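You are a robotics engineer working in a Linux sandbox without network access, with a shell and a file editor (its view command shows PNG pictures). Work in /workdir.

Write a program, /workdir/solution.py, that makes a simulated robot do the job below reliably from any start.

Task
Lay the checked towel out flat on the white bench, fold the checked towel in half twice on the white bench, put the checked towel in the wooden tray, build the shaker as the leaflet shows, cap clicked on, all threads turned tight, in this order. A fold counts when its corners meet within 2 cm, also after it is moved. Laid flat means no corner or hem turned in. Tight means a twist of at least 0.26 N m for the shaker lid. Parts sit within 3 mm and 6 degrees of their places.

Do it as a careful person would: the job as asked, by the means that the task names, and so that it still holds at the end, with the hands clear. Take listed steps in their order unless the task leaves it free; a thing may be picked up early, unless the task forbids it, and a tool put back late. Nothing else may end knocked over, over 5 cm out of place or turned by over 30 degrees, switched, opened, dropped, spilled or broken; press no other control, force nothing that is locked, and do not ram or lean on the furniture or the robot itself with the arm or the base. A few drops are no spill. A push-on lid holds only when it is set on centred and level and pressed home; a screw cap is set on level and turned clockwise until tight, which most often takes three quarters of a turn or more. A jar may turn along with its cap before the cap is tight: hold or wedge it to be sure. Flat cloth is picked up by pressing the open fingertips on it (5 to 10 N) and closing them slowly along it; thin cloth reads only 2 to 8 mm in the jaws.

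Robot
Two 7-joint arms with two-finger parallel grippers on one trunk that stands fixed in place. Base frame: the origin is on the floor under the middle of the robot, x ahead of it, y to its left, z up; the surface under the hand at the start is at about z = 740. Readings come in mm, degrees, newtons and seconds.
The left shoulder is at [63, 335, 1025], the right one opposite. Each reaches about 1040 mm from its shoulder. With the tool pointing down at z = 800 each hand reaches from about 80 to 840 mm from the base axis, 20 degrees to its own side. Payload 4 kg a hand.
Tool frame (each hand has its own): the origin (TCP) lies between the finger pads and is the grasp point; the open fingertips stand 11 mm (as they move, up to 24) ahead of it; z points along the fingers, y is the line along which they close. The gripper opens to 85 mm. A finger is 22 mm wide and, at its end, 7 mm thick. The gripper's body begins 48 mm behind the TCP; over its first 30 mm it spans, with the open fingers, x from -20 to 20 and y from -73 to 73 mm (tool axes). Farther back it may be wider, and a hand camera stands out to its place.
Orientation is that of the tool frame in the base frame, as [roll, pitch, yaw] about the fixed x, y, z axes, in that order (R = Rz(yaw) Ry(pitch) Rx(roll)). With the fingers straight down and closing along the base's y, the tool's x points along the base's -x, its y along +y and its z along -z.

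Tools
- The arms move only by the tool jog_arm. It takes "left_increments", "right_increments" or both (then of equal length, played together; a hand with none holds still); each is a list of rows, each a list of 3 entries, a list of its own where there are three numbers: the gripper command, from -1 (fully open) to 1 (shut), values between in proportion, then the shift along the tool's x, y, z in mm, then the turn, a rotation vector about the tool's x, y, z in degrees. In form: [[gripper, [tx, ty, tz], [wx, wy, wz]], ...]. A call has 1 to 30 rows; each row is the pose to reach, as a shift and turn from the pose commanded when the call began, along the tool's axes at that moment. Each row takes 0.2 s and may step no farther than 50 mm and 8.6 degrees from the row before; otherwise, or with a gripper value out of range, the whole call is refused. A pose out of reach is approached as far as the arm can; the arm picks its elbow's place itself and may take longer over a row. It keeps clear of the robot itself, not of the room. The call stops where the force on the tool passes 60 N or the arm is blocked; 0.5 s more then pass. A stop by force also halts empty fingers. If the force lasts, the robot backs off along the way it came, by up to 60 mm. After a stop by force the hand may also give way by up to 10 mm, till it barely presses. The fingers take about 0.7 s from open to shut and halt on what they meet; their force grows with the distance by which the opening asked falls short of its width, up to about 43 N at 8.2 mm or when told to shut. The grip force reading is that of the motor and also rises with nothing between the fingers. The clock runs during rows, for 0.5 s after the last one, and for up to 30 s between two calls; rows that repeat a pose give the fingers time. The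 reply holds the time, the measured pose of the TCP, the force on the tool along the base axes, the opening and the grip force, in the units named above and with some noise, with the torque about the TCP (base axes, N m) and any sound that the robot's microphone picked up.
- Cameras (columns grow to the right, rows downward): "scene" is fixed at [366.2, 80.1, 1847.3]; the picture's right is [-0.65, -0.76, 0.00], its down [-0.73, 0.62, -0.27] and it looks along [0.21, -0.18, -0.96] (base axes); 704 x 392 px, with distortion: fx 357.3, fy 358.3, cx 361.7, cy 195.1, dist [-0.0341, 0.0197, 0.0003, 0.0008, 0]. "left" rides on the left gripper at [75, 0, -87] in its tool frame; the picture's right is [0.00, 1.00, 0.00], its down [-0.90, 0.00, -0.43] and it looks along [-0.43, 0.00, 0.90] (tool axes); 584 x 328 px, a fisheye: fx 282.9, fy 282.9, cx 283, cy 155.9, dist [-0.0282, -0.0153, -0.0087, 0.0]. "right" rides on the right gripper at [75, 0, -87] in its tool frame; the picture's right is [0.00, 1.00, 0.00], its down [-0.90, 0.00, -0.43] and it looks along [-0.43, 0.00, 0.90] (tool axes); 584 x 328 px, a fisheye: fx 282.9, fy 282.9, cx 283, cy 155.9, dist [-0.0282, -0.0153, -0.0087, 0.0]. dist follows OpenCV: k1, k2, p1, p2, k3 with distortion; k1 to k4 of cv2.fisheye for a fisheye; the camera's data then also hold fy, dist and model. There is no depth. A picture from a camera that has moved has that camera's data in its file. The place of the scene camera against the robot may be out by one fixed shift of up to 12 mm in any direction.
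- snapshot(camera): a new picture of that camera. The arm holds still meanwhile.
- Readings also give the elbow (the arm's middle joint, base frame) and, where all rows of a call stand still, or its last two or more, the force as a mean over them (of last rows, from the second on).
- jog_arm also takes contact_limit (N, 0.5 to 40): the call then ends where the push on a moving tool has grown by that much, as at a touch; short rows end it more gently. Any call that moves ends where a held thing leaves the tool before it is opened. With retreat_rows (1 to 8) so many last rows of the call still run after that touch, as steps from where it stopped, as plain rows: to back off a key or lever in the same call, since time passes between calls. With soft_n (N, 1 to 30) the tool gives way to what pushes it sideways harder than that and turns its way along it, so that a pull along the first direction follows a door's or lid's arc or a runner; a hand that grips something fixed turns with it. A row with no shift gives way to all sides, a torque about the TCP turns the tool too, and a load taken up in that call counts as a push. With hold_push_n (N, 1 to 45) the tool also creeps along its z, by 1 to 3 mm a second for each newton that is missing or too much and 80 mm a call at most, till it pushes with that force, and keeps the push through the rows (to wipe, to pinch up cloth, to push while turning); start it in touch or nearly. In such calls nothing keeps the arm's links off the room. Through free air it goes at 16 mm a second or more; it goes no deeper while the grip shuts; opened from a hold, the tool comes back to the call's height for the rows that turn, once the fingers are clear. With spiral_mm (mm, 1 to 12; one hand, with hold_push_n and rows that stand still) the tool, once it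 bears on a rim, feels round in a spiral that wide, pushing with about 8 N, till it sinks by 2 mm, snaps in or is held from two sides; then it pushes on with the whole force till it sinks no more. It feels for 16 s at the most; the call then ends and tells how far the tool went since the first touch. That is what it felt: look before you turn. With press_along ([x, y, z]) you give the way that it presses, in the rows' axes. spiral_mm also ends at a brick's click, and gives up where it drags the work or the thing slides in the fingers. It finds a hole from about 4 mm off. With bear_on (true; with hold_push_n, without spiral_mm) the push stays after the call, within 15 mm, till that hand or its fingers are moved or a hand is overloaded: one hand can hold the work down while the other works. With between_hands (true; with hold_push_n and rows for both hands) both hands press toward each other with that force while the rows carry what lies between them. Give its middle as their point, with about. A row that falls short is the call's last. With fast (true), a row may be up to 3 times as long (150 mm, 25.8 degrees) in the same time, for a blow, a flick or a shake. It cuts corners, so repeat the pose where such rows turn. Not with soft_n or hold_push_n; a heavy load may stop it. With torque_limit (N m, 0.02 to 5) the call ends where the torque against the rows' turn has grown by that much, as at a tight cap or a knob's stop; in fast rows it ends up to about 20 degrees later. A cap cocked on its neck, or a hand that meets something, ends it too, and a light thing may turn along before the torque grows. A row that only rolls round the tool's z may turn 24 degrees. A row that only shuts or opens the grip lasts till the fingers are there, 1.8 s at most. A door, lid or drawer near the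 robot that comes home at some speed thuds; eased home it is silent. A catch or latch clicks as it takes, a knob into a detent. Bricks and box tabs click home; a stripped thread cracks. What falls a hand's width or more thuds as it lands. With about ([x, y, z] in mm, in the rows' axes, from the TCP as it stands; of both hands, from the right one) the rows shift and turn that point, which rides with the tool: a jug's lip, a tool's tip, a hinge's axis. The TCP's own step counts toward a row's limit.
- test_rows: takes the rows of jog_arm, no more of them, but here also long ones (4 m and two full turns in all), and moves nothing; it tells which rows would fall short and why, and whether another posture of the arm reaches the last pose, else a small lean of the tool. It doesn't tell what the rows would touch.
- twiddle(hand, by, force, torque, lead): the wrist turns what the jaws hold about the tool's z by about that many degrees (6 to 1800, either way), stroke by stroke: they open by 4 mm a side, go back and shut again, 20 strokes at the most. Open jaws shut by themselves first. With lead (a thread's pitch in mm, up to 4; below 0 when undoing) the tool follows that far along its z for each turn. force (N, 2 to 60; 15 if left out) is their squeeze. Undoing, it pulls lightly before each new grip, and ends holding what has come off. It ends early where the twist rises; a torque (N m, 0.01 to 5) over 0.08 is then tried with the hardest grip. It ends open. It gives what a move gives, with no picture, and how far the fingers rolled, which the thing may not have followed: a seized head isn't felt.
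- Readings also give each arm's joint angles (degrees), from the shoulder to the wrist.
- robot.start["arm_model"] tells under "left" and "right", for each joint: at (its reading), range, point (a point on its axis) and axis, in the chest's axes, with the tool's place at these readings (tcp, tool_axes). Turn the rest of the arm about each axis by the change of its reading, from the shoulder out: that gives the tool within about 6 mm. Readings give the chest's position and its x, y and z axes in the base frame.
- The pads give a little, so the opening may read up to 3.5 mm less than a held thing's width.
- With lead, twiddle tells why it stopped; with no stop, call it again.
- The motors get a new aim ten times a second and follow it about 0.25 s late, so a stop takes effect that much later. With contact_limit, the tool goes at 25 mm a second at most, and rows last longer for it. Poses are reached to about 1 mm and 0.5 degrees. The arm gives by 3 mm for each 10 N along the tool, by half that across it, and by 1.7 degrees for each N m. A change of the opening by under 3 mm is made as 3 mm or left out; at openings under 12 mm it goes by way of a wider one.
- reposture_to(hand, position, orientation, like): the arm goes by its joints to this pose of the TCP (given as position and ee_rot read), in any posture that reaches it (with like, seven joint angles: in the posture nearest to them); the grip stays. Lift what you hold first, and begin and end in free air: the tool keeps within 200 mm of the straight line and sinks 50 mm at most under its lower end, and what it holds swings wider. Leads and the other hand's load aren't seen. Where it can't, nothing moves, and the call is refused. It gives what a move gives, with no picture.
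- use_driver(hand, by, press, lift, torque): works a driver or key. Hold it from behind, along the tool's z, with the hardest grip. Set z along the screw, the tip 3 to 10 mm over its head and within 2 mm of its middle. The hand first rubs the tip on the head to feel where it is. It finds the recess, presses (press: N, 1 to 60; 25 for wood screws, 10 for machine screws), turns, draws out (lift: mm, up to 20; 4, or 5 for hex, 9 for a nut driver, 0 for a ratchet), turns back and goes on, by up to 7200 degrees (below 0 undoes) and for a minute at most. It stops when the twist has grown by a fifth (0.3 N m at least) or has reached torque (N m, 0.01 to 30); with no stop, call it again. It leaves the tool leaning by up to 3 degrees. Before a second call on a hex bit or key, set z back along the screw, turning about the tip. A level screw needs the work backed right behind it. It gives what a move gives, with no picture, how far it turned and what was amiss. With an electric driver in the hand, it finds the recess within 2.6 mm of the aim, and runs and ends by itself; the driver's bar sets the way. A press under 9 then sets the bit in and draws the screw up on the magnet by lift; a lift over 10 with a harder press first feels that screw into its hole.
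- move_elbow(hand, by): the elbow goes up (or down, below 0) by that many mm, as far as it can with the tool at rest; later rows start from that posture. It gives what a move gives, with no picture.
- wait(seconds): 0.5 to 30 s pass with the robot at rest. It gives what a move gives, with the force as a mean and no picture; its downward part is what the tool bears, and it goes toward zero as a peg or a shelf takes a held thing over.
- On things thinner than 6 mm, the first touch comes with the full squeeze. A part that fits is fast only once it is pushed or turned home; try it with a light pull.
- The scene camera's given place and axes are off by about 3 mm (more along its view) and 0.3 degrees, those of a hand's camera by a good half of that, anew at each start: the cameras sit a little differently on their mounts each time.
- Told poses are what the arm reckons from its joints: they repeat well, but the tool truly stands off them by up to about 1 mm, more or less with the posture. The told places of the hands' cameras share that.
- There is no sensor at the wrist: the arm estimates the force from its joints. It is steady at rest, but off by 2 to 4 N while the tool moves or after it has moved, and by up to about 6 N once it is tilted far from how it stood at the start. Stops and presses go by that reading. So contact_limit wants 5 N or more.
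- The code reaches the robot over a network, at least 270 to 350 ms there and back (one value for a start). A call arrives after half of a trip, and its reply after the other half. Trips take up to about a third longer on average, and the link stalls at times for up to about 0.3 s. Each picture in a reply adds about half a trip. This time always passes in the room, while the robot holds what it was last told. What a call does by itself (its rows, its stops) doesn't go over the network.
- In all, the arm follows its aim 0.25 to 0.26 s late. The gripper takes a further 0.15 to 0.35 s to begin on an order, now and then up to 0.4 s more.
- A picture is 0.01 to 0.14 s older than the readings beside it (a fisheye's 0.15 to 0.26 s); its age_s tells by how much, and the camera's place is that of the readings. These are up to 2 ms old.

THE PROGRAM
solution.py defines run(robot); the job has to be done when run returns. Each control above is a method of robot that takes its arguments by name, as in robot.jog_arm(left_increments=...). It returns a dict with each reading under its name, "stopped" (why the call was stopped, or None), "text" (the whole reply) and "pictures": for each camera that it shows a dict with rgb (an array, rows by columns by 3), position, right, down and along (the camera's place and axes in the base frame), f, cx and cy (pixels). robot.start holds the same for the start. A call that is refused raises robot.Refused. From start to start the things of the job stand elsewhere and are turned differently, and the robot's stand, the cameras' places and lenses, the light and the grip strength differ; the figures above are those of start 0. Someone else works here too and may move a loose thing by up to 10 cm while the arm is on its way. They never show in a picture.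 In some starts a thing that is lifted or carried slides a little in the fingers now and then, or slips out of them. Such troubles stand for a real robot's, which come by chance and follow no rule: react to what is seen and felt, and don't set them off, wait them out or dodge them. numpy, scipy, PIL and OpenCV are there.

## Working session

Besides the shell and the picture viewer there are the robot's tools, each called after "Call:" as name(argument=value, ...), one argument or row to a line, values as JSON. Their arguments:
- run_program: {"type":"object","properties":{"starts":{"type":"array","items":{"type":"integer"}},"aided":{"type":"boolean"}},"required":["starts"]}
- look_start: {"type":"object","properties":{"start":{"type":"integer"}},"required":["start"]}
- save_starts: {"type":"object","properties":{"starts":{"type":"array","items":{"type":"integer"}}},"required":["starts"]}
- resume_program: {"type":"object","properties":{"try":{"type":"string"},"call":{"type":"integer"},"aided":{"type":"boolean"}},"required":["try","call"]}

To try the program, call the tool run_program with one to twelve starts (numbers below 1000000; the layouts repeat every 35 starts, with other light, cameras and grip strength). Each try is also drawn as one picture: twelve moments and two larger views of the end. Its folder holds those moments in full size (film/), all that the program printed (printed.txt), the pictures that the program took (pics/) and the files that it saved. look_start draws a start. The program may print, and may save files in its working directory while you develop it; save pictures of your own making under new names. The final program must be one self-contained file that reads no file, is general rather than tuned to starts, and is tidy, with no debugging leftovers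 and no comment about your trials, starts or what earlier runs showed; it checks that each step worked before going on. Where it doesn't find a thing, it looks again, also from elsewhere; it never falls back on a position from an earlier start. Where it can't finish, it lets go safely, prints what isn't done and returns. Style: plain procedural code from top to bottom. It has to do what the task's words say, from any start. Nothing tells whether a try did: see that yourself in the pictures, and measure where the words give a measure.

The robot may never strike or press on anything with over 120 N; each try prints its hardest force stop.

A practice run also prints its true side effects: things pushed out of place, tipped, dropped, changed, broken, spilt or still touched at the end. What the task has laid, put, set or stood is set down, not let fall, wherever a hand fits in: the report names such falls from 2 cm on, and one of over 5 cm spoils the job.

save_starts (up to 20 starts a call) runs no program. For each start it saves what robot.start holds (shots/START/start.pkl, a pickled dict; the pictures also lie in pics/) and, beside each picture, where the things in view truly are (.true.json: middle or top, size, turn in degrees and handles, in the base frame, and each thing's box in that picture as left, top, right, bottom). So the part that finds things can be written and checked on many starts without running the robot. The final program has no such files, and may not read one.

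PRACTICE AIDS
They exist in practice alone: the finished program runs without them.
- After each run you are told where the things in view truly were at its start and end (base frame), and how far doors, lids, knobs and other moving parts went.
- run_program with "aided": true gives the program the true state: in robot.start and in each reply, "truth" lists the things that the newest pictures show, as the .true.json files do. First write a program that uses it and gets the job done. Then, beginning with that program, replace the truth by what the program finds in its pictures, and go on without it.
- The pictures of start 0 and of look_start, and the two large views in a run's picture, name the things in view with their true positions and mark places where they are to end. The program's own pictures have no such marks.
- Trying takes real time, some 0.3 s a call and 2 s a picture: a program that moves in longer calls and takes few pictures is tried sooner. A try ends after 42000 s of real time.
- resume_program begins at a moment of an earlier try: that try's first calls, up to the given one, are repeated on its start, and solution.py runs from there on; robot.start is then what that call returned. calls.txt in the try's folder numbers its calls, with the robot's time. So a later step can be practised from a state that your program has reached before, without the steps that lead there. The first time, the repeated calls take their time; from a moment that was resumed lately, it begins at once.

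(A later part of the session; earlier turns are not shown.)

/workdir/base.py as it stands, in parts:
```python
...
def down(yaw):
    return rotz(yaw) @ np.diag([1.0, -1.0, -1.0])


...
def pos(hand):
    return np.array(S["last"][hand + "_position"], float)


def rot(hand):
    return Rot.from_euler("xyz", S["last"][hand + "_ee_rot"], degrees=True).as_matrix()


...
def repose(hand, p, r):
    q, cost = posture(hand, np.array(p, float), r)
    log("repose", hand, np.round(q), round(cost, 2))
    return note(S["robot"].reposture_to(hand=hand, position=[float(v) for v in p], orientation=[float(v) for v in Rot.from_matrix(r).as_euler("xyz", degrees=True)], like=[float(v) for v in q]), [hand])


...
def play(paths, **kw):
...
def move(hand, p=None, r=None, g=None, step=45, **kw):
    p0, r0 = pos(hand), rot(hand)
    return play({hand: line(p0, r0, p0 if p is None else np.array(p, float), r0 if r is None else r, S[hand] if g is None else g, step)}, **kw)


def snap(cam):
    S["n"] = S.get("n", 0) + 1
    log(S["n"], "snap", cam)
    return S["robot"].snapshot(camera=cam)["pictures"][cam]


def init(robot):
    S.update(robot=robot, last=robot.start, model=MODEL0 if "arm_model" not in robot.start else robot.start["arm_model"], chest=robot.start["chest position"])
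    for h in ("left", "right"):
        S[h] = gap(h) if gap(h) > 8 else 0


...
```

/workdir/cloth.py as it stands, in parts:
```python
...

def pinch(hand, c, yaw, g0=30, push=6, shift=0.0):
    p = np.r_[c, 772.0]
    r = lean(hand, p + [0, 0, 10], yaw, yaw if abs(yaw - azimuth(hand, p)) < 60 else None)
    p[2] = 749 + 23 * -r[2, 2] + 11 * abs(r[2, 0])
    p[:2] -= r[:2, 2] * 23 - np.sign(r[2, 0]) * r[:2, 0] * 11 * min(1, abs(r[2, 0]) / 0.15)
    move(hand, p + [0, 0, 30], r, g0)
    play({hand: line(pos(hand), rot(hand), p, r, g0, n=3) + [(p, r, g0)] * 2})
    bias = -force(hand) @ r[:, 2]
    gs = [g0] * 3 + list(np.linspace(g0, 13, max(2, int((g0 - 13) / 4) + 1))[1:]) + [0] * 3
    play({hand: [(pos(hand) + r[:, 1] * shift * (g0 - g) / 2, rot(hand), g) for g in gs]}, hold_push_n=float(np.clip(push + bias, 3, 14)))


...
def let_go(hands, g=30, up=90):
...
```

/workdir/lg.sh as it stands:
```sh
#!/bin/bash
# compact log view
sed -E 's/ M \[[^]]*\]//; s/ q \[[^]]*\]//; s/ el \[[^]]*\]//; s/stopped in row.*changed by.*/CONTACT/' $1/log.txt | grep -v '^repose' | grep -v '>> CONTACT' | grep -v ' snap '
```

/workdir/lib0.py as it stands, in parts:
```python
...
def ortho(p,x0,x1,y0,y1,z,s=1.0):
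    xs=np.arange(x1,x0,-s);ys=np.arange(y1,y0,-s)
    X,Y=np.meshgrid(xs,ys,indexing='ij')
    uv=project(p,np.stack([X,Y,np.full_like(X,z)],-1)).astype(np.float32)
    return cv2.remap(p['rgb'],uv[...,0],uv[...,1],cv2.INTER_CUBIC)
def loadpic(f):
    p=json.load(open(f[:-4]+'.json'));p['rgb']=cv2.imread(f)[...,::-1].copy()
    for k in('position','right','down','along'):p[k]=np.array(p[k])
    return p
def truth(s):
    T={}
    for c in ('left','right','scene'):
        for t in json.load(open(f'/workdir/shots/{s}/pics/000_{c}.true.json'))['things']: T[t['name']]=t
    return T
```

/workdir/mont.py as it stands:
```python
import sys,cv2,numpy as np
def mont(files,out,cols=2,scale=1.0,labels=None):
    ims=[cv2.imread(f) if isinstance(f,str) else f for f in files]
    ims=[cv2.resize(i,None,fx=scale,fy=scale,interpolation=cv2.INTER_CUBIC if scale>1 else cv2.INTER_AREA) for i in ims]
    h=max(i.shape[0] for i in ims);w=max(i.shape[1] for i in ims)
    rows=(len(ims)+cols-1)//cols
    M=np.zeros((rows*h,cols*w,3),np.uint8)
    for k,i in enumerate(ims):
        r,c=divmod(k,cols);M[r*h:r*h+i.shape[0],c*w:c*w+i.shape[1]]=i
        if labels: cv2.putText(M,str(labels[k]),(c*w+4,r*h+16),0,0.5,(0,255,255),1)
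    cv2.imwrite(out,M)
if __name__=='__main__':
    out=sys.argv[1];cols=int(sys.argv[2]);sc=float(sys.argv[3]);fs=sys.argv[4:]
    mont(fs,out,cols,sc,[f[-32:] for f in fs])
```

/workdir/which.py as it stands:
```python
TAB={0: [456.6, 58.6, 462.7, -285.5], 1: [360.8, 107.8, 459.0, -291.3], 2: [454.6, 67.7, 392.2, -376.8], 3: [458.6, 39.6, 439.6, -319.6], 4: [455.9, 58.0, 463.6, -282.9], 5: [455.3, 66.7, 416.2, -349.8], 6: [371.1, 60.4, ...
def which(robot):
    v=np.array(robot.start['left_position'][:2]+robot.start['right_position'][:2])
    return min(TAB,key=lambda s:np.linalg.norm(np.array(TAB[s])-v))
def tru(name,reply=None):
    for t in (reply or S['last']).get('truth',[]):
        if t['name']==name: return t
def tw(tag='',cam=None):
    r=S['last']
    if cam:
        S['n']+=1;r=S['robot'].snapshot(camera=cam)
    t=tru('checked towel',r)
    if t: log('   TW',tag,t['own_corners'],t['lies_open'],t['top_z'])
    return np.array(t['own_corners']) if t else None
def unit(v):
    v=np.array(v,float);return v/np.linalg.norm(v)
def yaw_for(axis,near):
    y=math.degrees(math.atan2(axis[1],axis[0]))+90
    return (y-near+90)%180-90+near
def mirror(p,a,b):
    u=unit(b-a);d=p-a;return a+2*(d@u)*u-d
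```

```bash
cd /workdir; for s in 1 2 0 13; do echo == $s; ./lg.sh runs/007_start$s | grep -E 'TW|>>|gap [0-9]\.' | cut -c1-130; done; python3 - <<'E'
from lib0 import *
from mont import mont
import glob
ims=[]
for s in (1,2,0):
    fs=sorted(glob.glob(f'runs/007_start{s}/pics/*right.png'));b=truth(s)['white bench']['top']
    p=loadpic(fs[-1]);ims.append(ortho(p,b[0]-370,b[0]+160,b[1]-530,b[1]-110,742,1)[...,::-1])
mont(ims,'/tmp/m.png',3,1.0)
E
```

```text
== 1
5 t 27.9 w88 r [588.6, -183.8, 767.0] [-179.8, 0.6, -61.7] F [-0.3, -1.8, 7.0] gap 1.8 39.5 
6 t 30.8 w113 r [506.3, -229.1, 769.3] [179.6, -0.3, -61.8] F [-1.0, -1.9, 0.0] gap 1.8 39.5 
   TW predrag [[404.0, 42.0, 754.0], [547.0, -177.0, 742.0], [773.0, -298.0, 741.0], [538.0, -103.0, 742.0]] 0.58 779.0
12 t 44.1 w197 r [534.9, -183.6, 767.9] [179.8, 0.3, -61.6] F [-1.6, -2.5, 6.7] gap 1.0 39.6 
   TW pinched [[400.0, 41.0, 750.0], [541.0, -158.0, 741.0], [773.0, -298.0, 741.0], [538.0, -103.0, 742.0]] 0.58 773.0
14 t 48.7 w235 r [422.7, -244.2, 768.7] [-180.0, -0.1, -61.6] F [-0.2, -0.7, 3.1] gap 0.7 39.5 
   TW B out [[391.0, 35.0, 741.0], [468.0, -204.0, 752.0], [771.0, -299.0, 741.0], [532.0, -110.0, 742.0]] 0.73 761.0
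22 t 71.4 w326 l [547.1, -103.6, 765.1] [179.9, -0.1, -64.7] F [-0.2, 0.0, 4.8] gap 2.1 40.0 
23 t 76.3 w359 l [810.9, 22.7, 767.9] [-166.0, -14.8, -66.8] F [-1.3, -0.4, 2.9] gap 2.1 40.0 
   TW D held [[395.0, 41.0, 741.0], [466.0, -196.0, 751.0], [838.0, -272.0, 742.0], [820.0, 16.0, 747.0]] 0.95 765.0
   TW flat [[395.0, 41.0, 741.0], [466.0, -196.0, 751.0], [838.0, -272.0, 742.0], [818.0, 21.0, 757.0]] 0.95 760.0
   TW  [[395.0, 41.0, 741.0], [466.0, -196.0, 751.0], [838.0, -272.0, 742.0], [818.0, 21.0, 757.0]] 0.95 760.0
== 2
5 t 24.0 w81 r [588.7, -285.6, 765.5] [-180.0, -0.7, 5.6] F [-2.6, -1.5, 8.5] gap 1.1 32.5 
6 t 27.1 w110 r [507.1, -326.9, 769.9] [-179.9, 0.4, 5.3] F [-1.9, 0.4, 6.5] gap 1.1 33.0 
   TW predrag [[399.0, -59.0, 741.0], [571.0, -298.0, 742.0], [775.0, -398.0, 741.0], [538.0, -208.0, 742.0]] 0.62 768.0
12 t 38.9 w177 r [558.1, -304.0, 765.2] [-179.9, -0.3, 5.7] F [-1.8, 0.0, 8.3] gap 0.0 26.5 
   TW pinched [[400.0, -61.0, 744.0], [575.0, -303.0, 741.0], [776.0, -399.0, 741.0], [537.0, -211.0, 742.0]] 0.61 765.0
14 t 43.4 w203 r [421.9, -344.7, 768.7] [180.0, 0.4, 5.7] F [0.0, 0.9, 1.4] gap 0.0 26.4 
   TW B out [[399.0, -61.0, 743.0], [573.0, -307.0, 742.0], [776.0, -399.0, 741.0], [537.0, -211.0, 742.0]] 0.62 766.0
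22 t 61.9 w268 l [557.0, -208.9, 768.6] [-179.7, -5.6, -47.9] F [0.7, 0.1, 6.3] gap 2.1 33.4 
23 t 66.8 w300 l [810.4, -77.6, 767.9] [-169.8, -27.6, -50.4] F [-1.6, 1.7, -3.8] gap 2.1 32.3 
   TW D held [[407.0, -52.0, 742.0], [583.0, -298.0, 742.0], [847.0, -370.0, 742.0], [820.0, -81.0, 741.0]] 0.86 767.0
   TW flat [[407.0, -52.0, 742.0], [583.0, -298.0, 742.0], [847.0, -369.0, 742.0], [841.0, -66.0, 754.0]] 0.86 767.0
   TW  [[407.0, -52.0, 742.0], [583.0, -298.0, 742.0], [847.0, -369.0, 742.0], [841.0, -66.0, 754.0]] 0.86 767.0
== 0
5 t 27.7 w88 r [539.4, -184.1, 766.3] [-179.6, 0.1, -61.8] F [-0.6, -1.9, 8.2] gap 1.7 42.8 
6 t 30.5 w112 r [456.2, -228.6, 768.5] [179.7, 0.0, -61.9] F [-1.4, 0.2, 2.7] gap 1.7 42.6 
   TW predrag [[351.0, 38.0, 751.0], [509.0, -186.0, 742.0], [723.0, -298.0, 741.0], [488.0, -104.0, 742.0]] 0.59 769.0
12 t 43.1 w188 r [493.6, -194.6, 767.2] [-179.9, -0.1, -61.4] F [0.1, -0.6, 8.2] gap 2.1 43.0 
   TW pinched [[390.0, 47.0, 757.0], [498.0, -180.0, 742.0], [723.0, -297.0, 741.0], [488.0, -104.0, 742.0]] 0.57 764.0
14 t 47.6 w234 r [371.7, -245.1, 769.5] [-180.0, -0.2, -61.5] F [1.3, -2.7, 4.9] gap 2.1 42.6 
   TW B out [[354.0, 11.0, 741.0], [380.0, -233.0, 742.0], [677.0, -292.0, 744.0], [413.0, -134.0, 742.0]] 0.59 774.0
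22 t 65.3 w306 l [428.5, -128.6, 765.9] [-179.6, 0.1, -65.7] F [0.3, 0.9, 5.7] gap 2.1 42.7 
23 t 70.2 w337 l [761.0, 23.3, 767.9] [-172.2, -8.8, -66.4] F [-1.5, 0.3, 1.9] gap 2.1 43.2 
   TW D held [[434.0, 73.0, 742.0], [425.0, -175.0, 742.0], [755.0, -277.0, 741.0], [765.0, 20.0, 744.0]] 0.86 773.0
   TW flat [[434.0, 73.0, 742.0], [425.0, -175.0, 742.0], [755.0, -277.0, 741.0], [774.0, 23.0, 754.0]] 0.87 773.0
   TW  [[434.0, 73.0, 742.0], [425.0, -175.0, 742.0], [755.0, -277.0, 741.0], [774.0, 23.0, 754.0]] 0.87 773.0
== 13
5 t 24.2 w73 r [487.6, -184.9, 765.9] [180.0, -0.1, 28.6] F [-1.5, 1.7, 5.9] gap 0.0 33.6 
6 t 27.0 w89 r [407.6, -228.6, 769.6] [180.0, 0.0, 28.5] F [-0.6, 0.1, 0.1] gap 0.0 33.8 
   TW predrag [[299.0, 39.0, 745.0], [541.0, -140.0, 743.0], [674.0, -298.0, 741.0], [439.0, -107.0, 742.0]] 0.56 759.0
12 t 38.4 w136 r [533.8, -144.0, 766.5] [-179.7, -0.5, 28.1] F [-1.2, 0.7, 7.1] gap 0.0 33.7 
   TW pinched [[300.0, 40.0, 747.0], [545.0, -142.0, 742.0], [674.0, -299.0, 741.0], [441.0, -107.0, 742.0]] 0.55 758.0
14 t 40.1 w151 r [518.7, -151.8, 796.8] [180.0, -0.1, 28.1] F [0.1, 0.9, 0.9] gap 0.0 33.7 stopped in row 3 (right hand): the held
    >> stopped in row 3 (right hand): the held thing left the tool; the commanded pose is now the measured one
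   TW B out [[300.0, 40.0, 746.0], [547.0, -137.0, 743.0], [674.0, -299.0, 741.0], [440.0, -107.0, 742.0]] 0.55 760.0
22 t 62.4 w256 l [454.7, -101.4, 766.7] [180.0, -0.3, -48.1] F [0.9, -2.0, 4.8] gap 0.0 33.7 
23 t 67.2 w274 l [711.4, 23.9, 770.5] [-178.3, -2.8, -48.2] F [-1.2, -0.5, -1.0] gap 0.0 33.8 
   TW D held [[300.0, 39.0, 746.0], [545.0, -135.0, 743.0], [674.0, -299.0, 741.0], [440.0, -108.0, 742.0]] 0.55 760.0
   TW flat [[300.0, 39.0, 746.0], [545.0, -135.0, 743.0], [674.0, -299.0, 741.0], [440.0, -108.0, 742.0]] 0.55 760.0
   TW  [[300.0, 39.0, 746.0], [545.0, -135.0, 743.0], [674.0, -299.0, 741.0], [440.0, -108.0, 742.0]] 0.55 760.0
```

View /tmp/m.png

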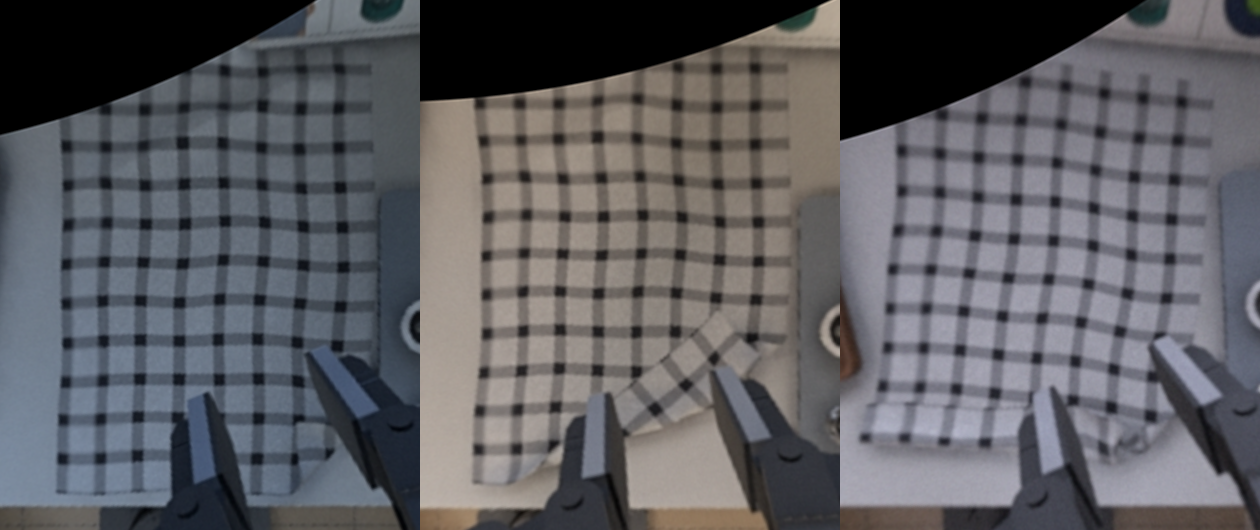

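Call:
save_starts(
  starts=[48,83,118,153,188,223,37,72,107,142,36,71,106,141],
)

```text
shots/48: start.pkl, pics/000_scene.true.json, pics/000_right.true.json, pics/000_left.true.json
shots/83: start.pkl, pics/000_scene.true.json, pics/000_right.true.json, pics/000_left.true.json
shots/118: start.pkl, pics/000_scene.true.json, pics/000_right.true.json, pics/000_left.true.json
shots/153: start.pkl, pics/000_scene.true.json, pics/000_right.true.json, pics/000_left.true.json
shots/188: start.pkl, pics/000_scene.true.json, pics/000_right.true.json, pics/000_left.true.json
shots/223: start.pkl, pics/000_scene.true.json, pics/000_right.true.json, pics/000_left.true.json
shots/37: start.pkl, pics/000_scene.true.json, pics/000_right.true.json, pics/000_left.true.json
shots/72: start.pkl, pics/000_scene.true.json, pics/000_right.true.json, pics/000_left.true.json
shots/107: start.pkl, pics/000_scene.true.json, pics/000_right.true.json, pics/000_left.true.json
shots/142: start.pkl, pics/000_scene.true.json, pics/000_right.true.json, pics/000_left.true.json
shots/36: start.pkl, pics/000_scene.true.json, pics/000_right.true.json, pics/000_left.true.json
shots/71: start.pkl, pics/000_scene.true.json, pics/000_right.true.json, pics/000_left.true.json
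shots/106: start.pkl, pics/000_scene.true.json, pics/000_right.true.json, pics/000_left.true.json
shots/141: start.pkl, pics/000_scene.true.json, pics/000_right.true.json, pics/000_left.true.json
```

```bash
cd /workdir
cat > mkwhich.py <<'E'
import pickle,glob,re
tab={}
for f in glob.glob('/workdir/shots/*/start.pkl'):
    s=int(f.split('/')[-2]);st=pickle.load(open(f,'rb'));tab[s]=[float(v) for v in st['left_position'][:2]+st['right_position'][:2]+list(st['pictures']['scene']['position'])+list(st['pictures']['right']['position'])+list(st['pictures']['left']['position'])]
s=open('/workdir/which.py').read()
s='TAB='+repr(tab)+'''
def which(robot):
    st=robot.start
    v=np.array(st['left_position'][:2]+st['right_position'][:2]+list(st['pictures']['scene']['position'])+list(st['pictures']['right']['position'])+list(st['pictures']['left']['position']))
    return min(TAB,key=lambda s:np.linalg.norm(np.array(TAB[s])-v))
'''+s[s.index('def tru('):]
open('/workdir/which.py','w').write(s)
for s in (13,48,83,118): print(s,tab[s])
E
sleep 5; ls shots | wc -l
```

```text
49
```

```bash
cd /workdir; python3 mkwhich.py; python3 - <<'E'
s=open('/workdir/cloth.py').read()
s=s.replace("def pinch(hand, c, yaw, g0=30, push=6, shift=0.0):","def pinch(hand, c, yaw, g0=30, push=6, shift=0.0, dg=4, watch=False):")
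s=s.replace("p[2] = 749 + 23 * -r[2, 2]","p[2] = 748 + 23 * -r[2, 2]")
s=s.replace("int((g0 - 13) / 4) + 1))[1:]) + [0] * 3\n","""int((g0 - 13) / dg) + 1))[1:]) + [0] * 3
    if watch:
        k = len(gs) - 3
        for part in (gs[:3], gs[3:(k + 3) // 2], gs[(k + 3) // 2:k], gs[k:]):
            play({hand: [(pos(hand), rot(hand), g) for g in part]}, hold_push_n=float(np.clip(push + bias, 3, 14)))
            snap(hand)
        return
""")
open('/workdir/cloth.py','w').write(s)
E
cat > t5.py <<'E'
def run(robot):
    init(robot);g0,push,dg,watch={13:(55,7,4,True),48:(30,7,4,True),83:(55,7,4,False),118:(45,10,4,False),153:(70,7,4,False),188:(45,5,4,False),223:(30,7,4,False)}[which(robot)]
    A,B,C,D=np.array(tru('checked towel')['own_corners'])[:,:2]
    o=A-[397,43];Q=o+[565,-268];P=o+[650,38];U=o+[793,-273]
    out=unit(mirror(B,A,Q)-B)
    first=True
    for c,y in ((B+unit(Q-B)*80+unit(A-B)*25,yaw_for(out,-50)),(o+[530,10],90),(o+[690,-100],yaw_for(out,-50))):
        if first: repose('right',[*c,900],down(y))
        else: move('right',[*c,850],down(y))
        first=False
        pinch('right',c,y,g0,push,0,dg,watch and y!=90)
        move('right',pos('right')+[0,0,30],step=10)
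        tw('lifted','right')
        move('right',pos('right')-[0,0,28],step=10)
        let_go(['right'],g0)
E
cat base.py which.py cloth.py t5.py > solution.py
```

```text
13 [449.1, 102.0, 402.3, -365.6, 257.3, 27.5, 1871.4, 326.6, -366.5, 1231.6, 372.7, 103.5, 1164.5]
48 [540.6, 58.3, 440.6, -319.0, 283.2, -32.7, 1882.2, 364.5, -318.4, 1207.6, 466.3, 59.0, 1170.5]
83 [452.1, 84.0, 455.4, -297.4, 276.9, 184.7, 1847.9, 379.1, -298.2, 1189.0, 376.2, 85.9, 1196.6]
118 [541.7, 38.2, 439.0, -320.0, 265.7, -74.7, 1877.9, 365.1, -319.5, 1139.5, 467.1, 36.5, 1187.1]
```

Call:
run_program(
  starts=[13,48,83,118,153,188,223],
  aided=true,
)

```text
start 13: the program ran to its end; ended at 81 s after 41 calls; force stops 0; side effects: none; picture: runs/009_start13/film.png
truly, at the start (base frame, mm): checked towel middle [504.0, -120.0, 743.0], its own corners [[297.0, 43.0, 744.0], [536.0, -129.0, 743.0], [673.0, -298.0, 741.0], [438.0, -103.0, 742.0]], 57% lying open; white bench top [630.0, 210.0, 740.0], turned -90.0 degrees; linen tray top [523.0, 216.0, 746.0], turned -93.0 degrees; shaker bottle middle [707.0, -437.0, 769.0], turned 82.0 degrees; wire mixing ball middle [370.0, -318.0, 768.0], turned -90.0 degrees; strainer middle [631.0, -365.0, 759.0], turned 91.0 degrees; carry ring middle [458.0, -402.0, 752.0], turned -90.0 degrees; shaker lid middle [362.0, -402.0, 767.0], turned -90.0 degrees; spout cap middle [296.0, -473.0, 750.0], turned -153.0 degrees; wooden tray middle [523.0, 216.0, 752.0], turned -93.0 degrees; grey draining board middle [460.0, -360.0, 746.0], turned -90.0 degrees
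truly, at the end (base frame, mm): checked towel middle [512.0, -121.0, 744.0], its own corners [[299.0, 35.0, 741.0], [539.0, -129.0, 743.0], [697.0, -286.0, 741.0], [453.0, -109.0, 742.0]], 57% lying open; white bench top [630.0, 210.0, 740.0], turned -90.0 degrees; linen tray top [523.0, 216.0, 746.0], turned -93.0 degrees; shaker bottle middle [707.0, -437.0, 769.0], turned 82.0 degrees; wire mixing ball middle [370.0, -318.0, 768.0], turned -90.0 degrees; strainer middle [631.0, -365.0, 759.0], turned 91.0 degrees; carry ring middle [458.0, -402.0, 752.0], turned -90.0 degrees; shaker lid middle [362.0, -402.0, 767.0], turned -90.0 degrees; spout cap middle [296.0, -473.0, 750.0], turned -153.0 degrees; shaker leaflet middle [826.0, -210.0, 873.0], turned -96.0 degrees; grey draining board middle [460.0, -360.0, 746.0], turned -90.0 degrees; wooden tray middle [523.0, 216.0, 752.0], turned -93.0 degrees

start 48: the program crashed; ended at 7 s after 3 calls; force stops 0; side effects: none; picture: runs/009_start48/film.png
truly, at the start (base frame, mm): checked towel middle [504.0, -120.0, 743.0], its own corners [[297.0, 43.0, 744.0], [536.0, -129.0, 743.0], [673.0, -298.0, 741.0], [438.0, -103.0, 742.0]], 57% lying open; white bench top [630.0, 210.0, 740.0], turned -90.0 degrees; linen tray top [523.0, 216.0, 746.0], turned -93.0 degrees; shaker bottle middle [707.0, -437.0, 769.0], turned 82.0 degrees; wire mixing ball middle [370.0, -318.0, 768.0], turned -90.0 degrees; strainer middle [631.0, -365.0, 759.0], turned 91.0 degrees; carry ring middle [458.0, -402.0, 752.0], turned -90.0 degrees; shaker lid middle [362.0, -402.0, 767.0], turned -90.0 degrees; spout cap middle [296.0, -473.0, 750.0], turned -153.0 degrees; wooden tray middle [523.0,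 216.0, 752.0], turned -93.0 degrees; grey draining board middle [460.0, -360.0, 746.0], turned -90.0 degrees
truly, at the end (base frame, mm): checked towel middle [504.0, -120.0, 743.0], its own corners [[297.0, 43.0, 744.0], [536.0, -129.0, 743.0], [673.0, -298.0, 741.0], [438.0, -103.0, 742.0]], 57% lying open; white bench top [630.0, 210.0, 740.0], turned -90.0 degrees; linen tray top [523.0, 216.0, 746.0], turned -93.0 degrees; shaker bottle middle [707.0, -437.0, 769.0], turned 82.0 degrees; wire mixing ball middle [370.0, -318.0, 768.0], turned -90.0 degrees; strainer middle [631.0, -365.0, 759.0], turned 91.0 degrees; carry ring middle [458.0, -402.0, 752.0], turned -90.0 degrees; shaker lid middle [362.0, -402.0, 767.0], turned -90.0 degrees; spout cap middle [296.0, -473.0, 750.0], turned -153.0 degrees; grey draining board middle [460.0, -360.0, 746.0], turned -90.0 degrees; shaker leaflet middle [826.0, -210.0, 873.0], turned -96.0 degrees; wooden tray middle [523.0, 216.0, 752.0], turned -93.0 degrees
Traceback (most recent call last):
  File "solution.py", line 247, in run
    pinch('right',c,y,g0,push,0,dg,watch and y!=90)
    ~~~~~^^^^^^^^^^^^^^^^^^^^^^^^^^^^^^^^^^^^^^^^^^
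  File "solution.py", line 197, in pinch
    play({hand: line(pos(hand), rot(hand), p, r, g0, n=3) + [(p, r, g0)] * 2})
    ~~~~^^^^^^^^^^^^^^^^^^^^^^^^^^^^^^^^^^^^^^^^^^^^^^^^^^^^^^^^^^^^^^^^^^^^^^
  File "solution.py", line 111, in play
    note(S["robot"].jog_arm(**{h + "_increments": rows_for(h, pa[i:i + 30]) for h, pa in paths.items()}, **kw), list(paths))
         ~~~~~~~~~~~~~~~~~~^^^^^^^^^^^^^^^^^^^^^^^^^^^^^^^^^^^^^^^^^^^^^^^^^^^^^^^^^^^^^^^^^^^^^^^^^^^^^^^^^^^
Refused: row 1 steps farther than a row can; nothing moved

start 83: the program crashed; ended at 36 s after 12 calls; force stops 0; side effects: none; picture: runs/009_start83/film.png
truly, at the start (base frame, mm): checked towel middle [504.0, -120.0, 743.0], its own corners [[297.0, 43.0, 744.0], [536.0, -129.0, 743.0], [673.0, -298.0, 741.0], [438.0, -103.0, 742.0]], 57% lying open; white bench top [630.0, 210.0, 740.0], turned -90.0 degrees; linen tray top [523.0, 216.0, 746.0], turned -93.0 degrees; shaker bottle middle [707.0, -437.0, 769.0], turned 82.0 degrees; wire mixing ball middle [370.0, -318.0, 768.0], turned -90.0 degrees; strainer middle [630.0, -366.0, 759.0], turned 91.0 degrees; carry ring middle [458.0, -402.0, 752.0], turned -90.0 degrees; shaker lid middle [362.0, -402.0, 767.0], turned -90.0 degrees; spout cap middle [296.0, -473.0, 750.0], turned -153.0 degrees; grey draining board middle [460.0, -360.0, 746.0], turned -90.0 degrees; wooden tray middle [523.0, 216.0, 752.0], turned -93.0 degrees
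truly, at the end (base frame, mm): checked towel middle [494.0, -133.0, 745.0], its own corners [[297.0, 34.0, 741.0], [519.0, -139.0, 743.0], [654.0, -318.0, 742.0], [426.0, -110.0, 744.0]], 53% lying open; white bench top [630.0, 210.0, 740.0], turned -90.0 degrees; linen tray top [523.0, 216.0, 746.0], turned -93.0 degrees; shaker bottle middle [707.0, -437.0, 769.0], turned 82.0 degrees; wire mixing ball middle [370.0, -318.0, 768.0], turned -90.0 degrees; strainer middle [630.0, -366.0, 759.0], turned 91.0 degrees; carry ring middle [458.0, -402.0, 752.0], turned -90.0 degrees; shaker lid middle [362.0, -402.0, 767.0], turned -90.0 degrees; spout cap middle [296.0, -473.0, 750.0], turned -153.0 degrees; wooden tray middle [523.0, 216.0, 752.0], turned -93.0 degrees; grey draining board middle [460.0, -360.0, 746.0], turned -90.0 degrees; shaker leaflet middle [826.0, -210.0, 873.0], turned -96.0 degrees
Traceback (most recent call last):
  File "solution.py", line 247, in run
    pinch('right',c,y,g0,push,0,dg,watch and y!=90)
    ~~~~~^^^^^^^^^^^^^^^^^^^^^^^^^^^^^^^^^^^^^^^^^^
  File "solution.py", line 197, in pinch
    play({hand: line(pos(hand), rot(hand), p, r, g0, n=3) + [(p, r, g0)] * 2})
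    ~~~~^^^^^^^^^^^^^^^^^^^^^^^^^^^^^^^^^^^^^^^^^^^^^^^^^^^^^^^^^^^^^^^^^^^^^^
  File "solution.py", line 111, in play
    note(S["robot"].jog_arm(**{h + "_increments": rows_for(h, pa[i:i + 30]) for h, pa in paths.items()}, **kw), list(paths))
         ~~~~~~~~~~~~~~~~~~^^^^^^^^^^^^^^^^^^^^^^^^^^^^^^^^^^^^^^^^^^^^^^^^^^^^^^^^^^^^^^^^^^^^^^^^^^^^^^^^^^^
Refused: row 1 steps farther than a row can; nothing moved

start 118: the program crashed; ended at 7 s after 3 calls; force stops 0; side effects: none; picture: runs/009_start118/film.png
truly, at the start (base frame, mm): checked towel middle [504.0, -120.0, 743.0], its own corners [[297.0, 43.0, 744.0], [536.0, -129.0, 743.0], [673.0, -298.0, 741.0], [438.0, -103.0, 742.0]], 57% lying open; white bench top [630.0, 210.0, 740.0], turned -90.0 degrees; linen tray top [523.0, 216.0, 746.0], turned -93.0 degrees; shaker bottle middle [707.0, -437.0, 769.0], turned 82.0 degrees; wire mixing ball middle [370.0, -318.0, 768.0], turned -90.0 degrees; strainer middle [630.0, -366.0, 759.0], turned 91.0 degrees; carry ring middle [458.0, -402.0, 752.0], turned -90.0 degrees; shaker lid middle [362.0, -402.0, 767.0], turned -90.0 degrees; spout cap middle [296.0, -473.0, 750.0], turned -153.0 degrees; grey draining board middle [460.0, -360.0, 746.0], turned -90.0 degrees; wooden tray middle [523.0, 216.0, 752.0], turned -93.0 degrees
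truly, at the end (base frame, mm): checked towel middle [504.0, -120.0, 743.0], its own corners [[297.0, 43.0, 744.0], [536.0, -129.0, 743.0], [673.0, -298.0, 741.0], [438.0, -103.0, 742.0]], 57% lying open; white bench top [630.0, 210.0, 740.0], turned -90.0 degrees; linen tray top [523.0, 216.0, 746.0], turned -93.0 degrees; shaker bottle middle [707.0, -437.0, 769.0], turned 82.0 degrees; wire mixing ball middle [370.0, -318.0, 768.0], turned -90.0 degrees; strainer middle [630.0, -366.0, 759.0], turned 91.0 degrees; carry ring middle [458.0, -402.0, 752.0], turned -90.0 degrees; shaker lid middle [362.0, -402.0, 767.0], turned -90.0 degrees; spout cap middle [296.0, -473.0, 750.0], turned -153.0 degrees; grey draining board middle [460.0, -360.0, 746.0], turned -90.0 degrees; shaker leaflet middle [826.0, -210.0, 873.0], turned -96.0 degrees; wooden tray middle [523.0, 216.0, 752.0], turned -93.0 degrees
Traceback (most recent call last):
  File "solution.py", line 247, in run
    pinch('right',c,y,g0,push,0,dg,watch and y!=90)
    ~~~~~^^^^^^^^^^^^^^^^^^^^^^^^^^^^^^^^^^^^^^^^^^
  File "solution.py", line 197, in pinch
    play({hand: line(pos(hand), rot(hand), p, r, g0, n=3) + [(p, r, g0)] * 2})
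    ~~~~^^^^^^^^^^^^^^^^^^^^^^^^^^^^^^^^^^^^^^^^^^^^^^^^^^^^^^^^^^^^^^^^^^^^^^
  File "solution.py", line 111, in play
    note(S["robot"].jog_arm(**{h + "_increments": rows_for(h, pa[i:i + 30]) for h, pa in paths.items()}, **kw), list(paths))
         ~~~~~~~~~~~~~~~~~~^^^^^^^^^^^^^^^^^^^^^^^^^^^^^^^^^^^^^^^^^^^^^^^^^^^^^^^^^^^^^^^^^^^^^^^^^^^^^^^^^^^
Refused: row 1 steps farther than a row can; nothing moved

start 153: the program crashed; ended at 63 s after 21 calls; force stops 0; side effects: none; picture: runs/009_start153/film.png
truly, at the start (base frame, mm): checked towel middle [504.0, -120.0, 743.0], its own corners [[297.0, 43.0, 744.0], [536.0, -129.0, 743.0], [673.0, -298.0, 741.0], [438.0, -103.0, 742.0]], 57% lying open; white bench top [630.0, 210.0, 740.0], turned -90.0 degrees; linen tray top [523.0, 216.0, 746.0], turned -93.0 degrees; shaker bottle middle [707.0, -437.0, 769.0], turned 82.0 degrees; wire mixing ball middle [370.0, -318.0, 768.0], turned -90.0 degrees; strainer middle [630.0, -366.0, 759.0], turned 91.0 degrees; carry ring middle [458.0, -402.0, 752.0], turned -90.0 degrees; shaker lid middle [362.0, -402.0, 767.0], turned -90.0 degrees; spout cap middle [296.0, -473.0, 750.0], turned -153.0 degrees; grey draining board middle [460.0, -360.0, 746.0], turned -90.0 degrees; wooden tray middle [523.0, 216.0, 752.0], turned -93.0 degrees
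truly, at the end (base frame, mm): checked towel middle [492.0, -121.0, 745.0], its own corners [[318.0, 61.0, 741.0], [516.0, -131.0, 743.0], [652.0, -306.0, 741.0], [423.0, -101.0, 751.0]], 53% lying open; white bench top [630.0, 210.0, 740.0], turned -90.0 degrees; linen tray top [523.0, 216.0, 746.0], turned -93.0 degrees; shaker bottle middle [707.0, -437.0, 769.0], turned 82.0 degrees; wire mixing ball middle [370.0, -318.0, 768.0], turned -90.0 degrees; strainer middle [630.0, -366.0, 759.0], turned 91.0 degrees; carry ring middle [458.0, -402.0, 752.0], turned -90.0 degrees; shaker lid middle [362.0, -402.0, 767.0], turned -90.0 degrees; spout cap middle [296.0, -473.0, 750.0], turned -153.0 degrees; wooden tray middle [523.0, 216.0, 752.0], turned -93.0 degrees; grey draining board middle [460.0, -360.0, 746.0], turned -90.0 degrees; shaker leaflet middle [826.0, -210.0, 873.0], turned -96.0 degrees
Traceback (most recent call last):
  File "solution.py", line 247, in run
    pinch('right',c,y,g0,push,0,dg,watch and y!=90)
    ~~~~~^^^^^^^^^^^^^^^^^^^^^^^^^^^^^^^^^^^^^^^^^^
  File "solution.py", line 197, in pinch
    play({hand: line(pos(hand), rot(hand), p, r, g0, n=3) + [(p, r, g0)] * 2})
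    ~~~~^^^^^^^^^^^^^^^^^^^^^^^^^^^^^^^^^^^^^^^^^^^^^^^^^^^^^^^^^^^^^^^^^^^^^^
  File "solution.py", line 111, in play
    note(S["robot"].jog_arm(**{h + "_increments": rows_for(h, pa[i:i + 30]) for h, pa in paths.items()}, **kw), list(paths))
         ~~~~~~~~~~~~~~~~~~^^^^^^^^^^^^^^^^^^^^^^^^^^^^^^^^^^^^^^^^^^^^^^^^^^^^^^^^^^^^^^^^^^^^^^^^^^^^^^^^^^^
Refused: row 1 steps farther than a row can; nothing moved

start 188: the program ran to its end; ended at 71 s after 27 calls; force stops 0; side effects: none; picture: runs/009_start188/film.png
truly, at the start (base frame, mm): checked towel middle [504.0, -120.0, 743.0], its own corners [[297.0, 43.0, 744.0], [536.0, -129.0, 743.0], [673.0, -298.0, 741.0], [438.0, -103.0, 742.0]], 57% lying open; white bench top [630.0, 210.0, 740.0], turned -90.0 degrees; linen tray top [523.0, 216.0, 746.0], turned -93.0 degrees; shaker bottle middle [707.0, -437.0, 769.0], turned 82.0 degrees; wire mixing ball middle [370.0, -318.0, 768.0], turned -90.0 degrees; strainer middle [630.0, -366.0, 759.0], turned 91.0 degrees; carry ring middle [458.0, -402.0, 752.0], turned -90.0 degrees; shaker lid middle [362.0, -402.0, 767.0], turned -90.0 degrees; spout cap middle [296.0, -473.0, 750.0], turned -153.0 degrees; grey draining board middle [460.0, -360.0, 746.0], turned -90.0 degrees; wooden tray middle [523.0, 216.0, 752.0], turned -93.0 degrees; shaker leaflet middle [826.0, -210.0, 873.0], turned -96.0 degrees
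truly, at the end (base frame, mm): checked towel middle [503.0, -123.0, 743.0], its own corners [[292.0, 32.0, 742.0], [535.0, -131.0, 743.0], [684.0, -290.0, 741.0], [442.0, -105.0, 742.0]], 56% lying open; white bench top [630.0, 210.0, 740.0], turned -90.0 degrees; linen tray top [523.0, 216.0, 746.0], turned -93.0 degrees; shaker bottle middle [707.0, -437.0, 769.0], turned 82.0 degrees; wire mixing ball middle [370.0, -318.0, 768.0], turned -90.0 degrees; strainer middle [630.0, -366.0, 759.0], turned 91.0 degrees; carry ring middle [458.0, -402.0, 752.0], turned -90.0 degrees; shaker lid middle [362.0, -402.0, 767.0], turned -90.0 degrees; spout cap middle [296.0, -473.0, 750.0], turned -153.0 degrees; shaker leaflet middle [826.0, -210.0, 873.0], turned -96.0 degrees; grey draining board middle [460.0, -360.0, 746.0], turned -90.0 degrees; wooden tray middle [523.0, 216.0, 752.0], turned -93.0 degrees

start 223: the program ran to its end; ended at 77 s after 27 calls; force stops 0; side effects: none; picture: runs/009_start223/film.png
truly, at the start (base frame, mm): checked towel middle [504.0, -120.0, 743.0], its own corners [[297.0, 43.0, 744.0], [536.0, -129.0, 743.0], [673.0, -298.0, 741.0], [438.0, -103.0, 742.0]], 57% lying open; white bench top [630.0, 210.0, 740.0], turned -90.0 degrees; linen tray top [523.0, 216.0, 746.0], turned -93.0 degrees; shaker bottle middle [707.0, -437.0, 769.0], turned 82.0 degrees; wire mixing ball middle [370.0, -318.0, 768.0], turned -90.0 degrees; strainer middle [630.0, -366.0, 759.0], turned 91.0 degrees; carry ring middle [458.0, -402.0, 752.0], turned -90.0 degrees; shaker lid middle [362.0, -402.0, 767.0], turned -90.0 degrees; spout cap middle [296.0, -473.0, 750.0], turned -153.0 degrees; wooden tray middle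 [523.0, 216.0, 752.0], turned -93.0 degrees; grey draining board middle [460.0, -360.0, 746.0], turned -90.0 degrees
truly, at the end (base frame, mm): checked towel middle [509.0, -117.0, 743.0], its own corners [[293.0, 39.0, 743.0], [542.0, -125.0, 744.0], [687.0, -285.0, 741.0], [453.0, -103.0, 742.0]], 57% lying open; white bench top [630.0, 210.0, 740.0], turned -90.0 degrees; linen tray top [523.0, 216.0, 746.0], turned -93.0 degrees; shaker bottle middle [707.0, -437.0, 769.0], turned 82.0 degrees; wire mixing ball middle [370.0, -318.0, 768.0], turned -90.0 degrees; strainer middle [630.0, -366.0, 759.0], turned 91.0 degrees; carry ring middle [458.0, -402.0, 752.0], turned -90.0 degrees; shaker lid middle [362.0, -402.0, 767.0], turned -90.0 degrees; spout cap middle [296.0, -473.0, 750.0], turned -153.0 degrees; shaker leaflet middle [826.0, -210.0, 873.0], turned -96.0 degrees; grey draining board middle [460.0, -360.0, 746.0], turned -90.0 degrees; wooden tray middle [523.0, 216.0, 752.0], turned -93.0 degrees
```

```bash
cd /workdir; for s in 13 48 83 118 153 188 223; do echo == $s; ./lg.sh runs/009_start$s | grep -E '>>|gap [0-9]\.' | cut -c1-170; done; cat runs/009_start48/log.txt | cut -c1-220; python3 - <<'E'
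import glob,cv2
from mont import mont
fs=sorted(glob.glob('runs/009_start13/pics/*right.png'))[1:]
mont([cv2.imread(f)[110:328,150:420] for f in fs],'/tmp/m.png',6,1.0)
E
```

```text
== 13
10 t 23.6 w192 r [479.8, -184.5, 766.1] [-179.6, 0.0, -61.4] F [-3.0, 1.1, 7.5] gap 4.0 12.7 
12 t 25.5 w216 r [478.9, -185.5, 791.6] [-179.7, -0.1, -61.5] F [-1.4, 0.7, -0.7] gap 3.5 11.8 
14 t 27.3 w236 r [479.4, -185.4, 766.1] [-179.7, -0.1, -61.5] F [-0.5, -0.6, 3.9] gap 3.5 12.4 
    >> right hand out of reach, approached as far as the arm can: row 20 (row 20: the arm would meet the other arm; short by 11.0 mm and 9.0 degrees)
    >> right hand out of reach, approached as far as the arm can: row 1 (row 1: the arm would meet the other arm; short by 18.0 mm and 5.0 degrees)
    >> right hand out of reach, approached as far as the arm can: row 1 (row 1: the arm would meet the other arm; short by 26.0 mm and 5.0 degrees)
20 t 44.1 w295 r [435.6, -10.6, 800.5] [-179.6, 0.1, 74.4] F [-2.3, 0.8, 0.8] gap 0.0 34.1 
21 t 45.5 w300 r [435.7, -9.9, 830.8] [-179.7, 0.1, 74.4] F [-1.2, -1.8, 0.0] gap 0.0 33.7 
23 t 47.7 w308 r [435.1, -10.1, 802.9] [-179.6, 0.1, 74.4] F [-0.6, -0.3, -0.8] gap 0.0 34.1 
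35 t 72.6 w468 r [592.5, -99.9, 765.6] [-179.7, -0.2, -62.1] F [-1.4, -0.1, 7.9] gap 2.9 6.5 
37 t 74.5 w489 r [590.4, -101.3, 789.5] [179.9, -0.2, -62.1] F [-0.7, -2.6, -1.8] gap 2.4 4.9 
39 t 76.3 w511 r [591.4, -100.1, 765.5] [-179.9, -0.2, -62.1] F [-0.8, -0.9, 6.1] gap 2.4 5.0 
== 48
    >> the right forearm leant on something, up to 86 N
    >> hardest press of base, trunk or arm so far: 84 N
    >> stops so far: 1
    >> stopped (right hand): the arm was blocked (forearm on something outside); the commanded pose is now the measured one
    >> right hand out of reach, approached as far as the arm can: row 13 (row 13: joint 6, 7 at its end (1 is at the shoulder); short by 6.0 mm and 2.0 degrees)
    >> hardest press of base, trunk or arm so far: 84 N
    >> stops so far: 1
== 83
4 t 20.5 w92 r [480.7, -184.5, 766.5] [-179.6, -0.2, -61.6] F [0.2, 2.0, 8.7] gap 4.0 34.4 
5 t 21.9 w113 r [478.5, -186.0, 793.0] [-180.0, -0.3, -61.7] F [0.8, 1.7, 0.2] gap 3.6 34.3 
7 t 23.9 w145 r [479.7, -186.3, 767.1] [-179.9, -0.1, -61.7] F [-0.6, -0.2, 5.8] gap 3.6 35.2 
    >> right hand out of reach, approached as far as the arm can: row 18 (row 18: the arm would meet the other arm; short by 10.0 mm and 7.0 degrees)
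    >> right hand out of reach, approached as far as the arm can: row 1 (row 1: the arm would meet the other arm; short by 16.0 mm and 7.0 degrees)
== 118
    >> the right forearm leant on something, up to 66 N
    >> hardest press of base, trunk or arm so far: 66 N
    >> stops so far: 1
    >> stopped (right hand): the arm was blocked (forearm on something outside); the commanded pose is now the measured one
    >> right hand out of reach, approached as far as the arm can: row 13 (row 13: joint 6, 7 at its end (1 is at the shoulder); short by 19.0 mm and 8.0 degrees)
    >> hardest press of base, trunk or arm so far: 66 N
    >> stops so far: 1
== 153
4 t 21.7 w105 r [481.0, -185.2, 766.8] [-179.6, 0.0, -62.0] F [0.4, 4.3, 8.8] gap 3.6 31.1 
5 t 23.1 w128 r [479.4, -186.3, 792.2] [-179.9, 0.0, -62.0] F [-0.7, 1.5, -1.2] gap 3.6 30.7 
7 t 25.1 w156 r [480.5, -185.6, 767.3] [-179.8, 0.0, -62.1] F [-0.6, 1.6, 7.6] gap 3.6 30.8 
13 t 50.2 w345 r [431.1, 11.0, 765.7] [179.8, -0.1, 90.1] F [-1.1, 0.7, 7.8] gap 4.0 4.5 
14 t 52.2 w366 r [430.9, 10.0, 791.4] [179.8, -0.4, 90.0] F [-0.1, 1.6, -1.9] gap 2.9 30.1 
16 t 54.1 w384 r [431.1, 10.4, 766.8] [179.6, -0.4, 90.1] F [-2.9, 0.2, 10.6] gap 2.9 30.8 
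    >> right hand out of reach, approached as far as the arm can: row 9 (row 9: the arm would meet the other arm; short by 7.0 mm and 6.0 degrees)
    >> right hand out of reach, approached as far as the arm can: row 1 (row 1: the arm would meet the other arm; short by 10.0 mm and 7.0 degrees)
== 188
4 t 24.2 w136 r [479.9, -185.7, 766.0] [-179.8, -0.1, -62.1] F [1.1, 0.8, 6.8] gap 4.1 4.8 
5 t 25.6 w153 r [479.1, -185.7, 792.7] [-179.9, -0.1, -62.1] F [1.1, -2.4, -1.3] gap 4.1 2.7 
7 t 27.6 w177 r [479.5, -185.9, 766.3] [-179.9, -0.1, -62.0] F [0.5, -0.9, 3.5] gap 4.1 3.5 
    >> right hand out of reach, approached as far as the arm can: row 19 (row 19: the arm would meet the other arm; short by 4.0 mm and 3.0 degrees)
    >> right hand out of reach, approached as far as the arm can: row 1 (row 1: the arm would meet the other arm; short by 18.0 mm and 6.0 degrees)
    >> right hand out of reach, approached as far as the arm can: row 1 (row 1: the arm would meet the other arm; short by 28.0 mm and 6.0 degrees)
13 t 44.3 w242 r [434.9, -12.5, 825.1] [-179.4, 0.1, 72.5] F [0.4, 0.5, -0.9] gap 0.0 26.9 
14 t 45.8 w247 r [435.5, -13.1, 855.7] [-179.6, 0.0, 72.6] F [1.2, 0.6, -2.0] gap 0.0 26.9 
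16 t 47.7 w253 r [434.8, -12.9, 826.8] [-179.5, 0.1, 72.6] F [1.1, -1.2, -0.8] gap 0.0 26.8 
22 t 63.7 w323 r [591.0, -98.4, 766.0] [-179.5, 0.1, -61.6] F [2.2, 0.1, 3.6] gap 2.0 34.4 
23 t 65.1 w342 r [590.2, -99.6, 792.2] [-179.8, 0.1, -61.6] F [1.9, -0.3, -1.9] gap 2.0 34.3 
25 t 67.1 w365 r [590.5, -98.8, 766.1] [-179.7, 0.1, -61.5] F [1.6, -2.8, 1.9] gap 2.0 34.2 
== 223
4 t 25.0 w149 r [480.1, -185.1, 766.6] [-179.5, 0.0, -61.7] F [0.3, -0.8, 7.6] gap 2.7 8.8 
5 t 26.5 w166 r [479.4, -185.1, 793.1] [-179.7, 0.0, -61.7] F [1.0, -0.9, 0.4] gap 2.4 6.4 
7 t 28.4 w186 r [479.4, -185.5, 766.8] [-179.7, 0.0, -61.7] F [0.3, -0.9, 5.4] gap 2.4 6.1 
13 t 44.9 w267 r [430.6, 12.1, 765.7] [179.8, -0.1, 90.0] F [-0.7, -0.5, 6.3] gap 0.0 34.0 
14 t 46.1 w278 r [430.9, 10.7, 787.6] [179.8, 0.0, 89.8] F [0.0, 0.1, 0.0] gap 0.0 33.9 stopped in row 3 (right hand): the held thing left the tool; the commanded pose is
    >> stopped in row 3 (right hand): the held thing left the tool; the commanded pose is now the measured one
16 t 48.0 w288 r [431.8, 11.7, 765.6] [179.6, -0.1, 89.9] F [-1.3, -2.8, 10.2] gap 0.0 33.4 
22 t 69.3 w424 r [591.3, -99.4, 766.6] [-179.6, -0.3, -61.6] F [-0.8, -1.0, 7.1] gap 2.7 6.1 
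23 t 70.8 w440 r [590.3, -100.0, 792.0] [-179.8, -0.3, -61.5] F [-1.0, 0.5, -0.1] gap 2.4 5.0 
25 t 72.7 w461 r [591.7, -99.7, 766.7] [-179.7, -0.3, -61.6] F [-0.5, -0.4, 4.7] gap 2.4 4.9 
repose right [ 19.  27.   0. 100.   0.  53. -80.] 0.0
1 t 3.3 w10 r [436.2, -309.5, 1135.3] [177.6, 2.3, 170.4] F [1.2, 0.0, -1.5] M [-0.1, -0.06, 0.09] gap 85.1 0.1 q [124, -38, 72, 85, 38, 102, 126] el [209, -536, 1360] stopped (right hand): the arm was blocked (forearm o
    >> the right forearm leant on something, up to 86 N
    >> hardest press of base, trunk or arm so far: 84 N
    >> stops so far: 1
    >> stopped (right hand): the arm was blocked (forearm on something outside); the commanded pose is now the measured one
2 t 6.9 w19 r [465.9, -221.4, 899.3] [179.9, 1.3, -99.4] F [-0.8, 0.0, -1.3] M [-0.05, -0.22, 0.07] gap 29.6 0.1 q [155, -87, 59, 106, 77, 118, 175] el [444, -500, 1052] 
    >> right hand out of reach, approached as far as the arm can: row 13 (row 13: joint 6, 7 at its end (1 is at the shoulder); short by 6.0 mm and 2.0 degrees)
    >> hardest press of base, trunk or arm so far: 84 N
    >> stops so far: 1
```

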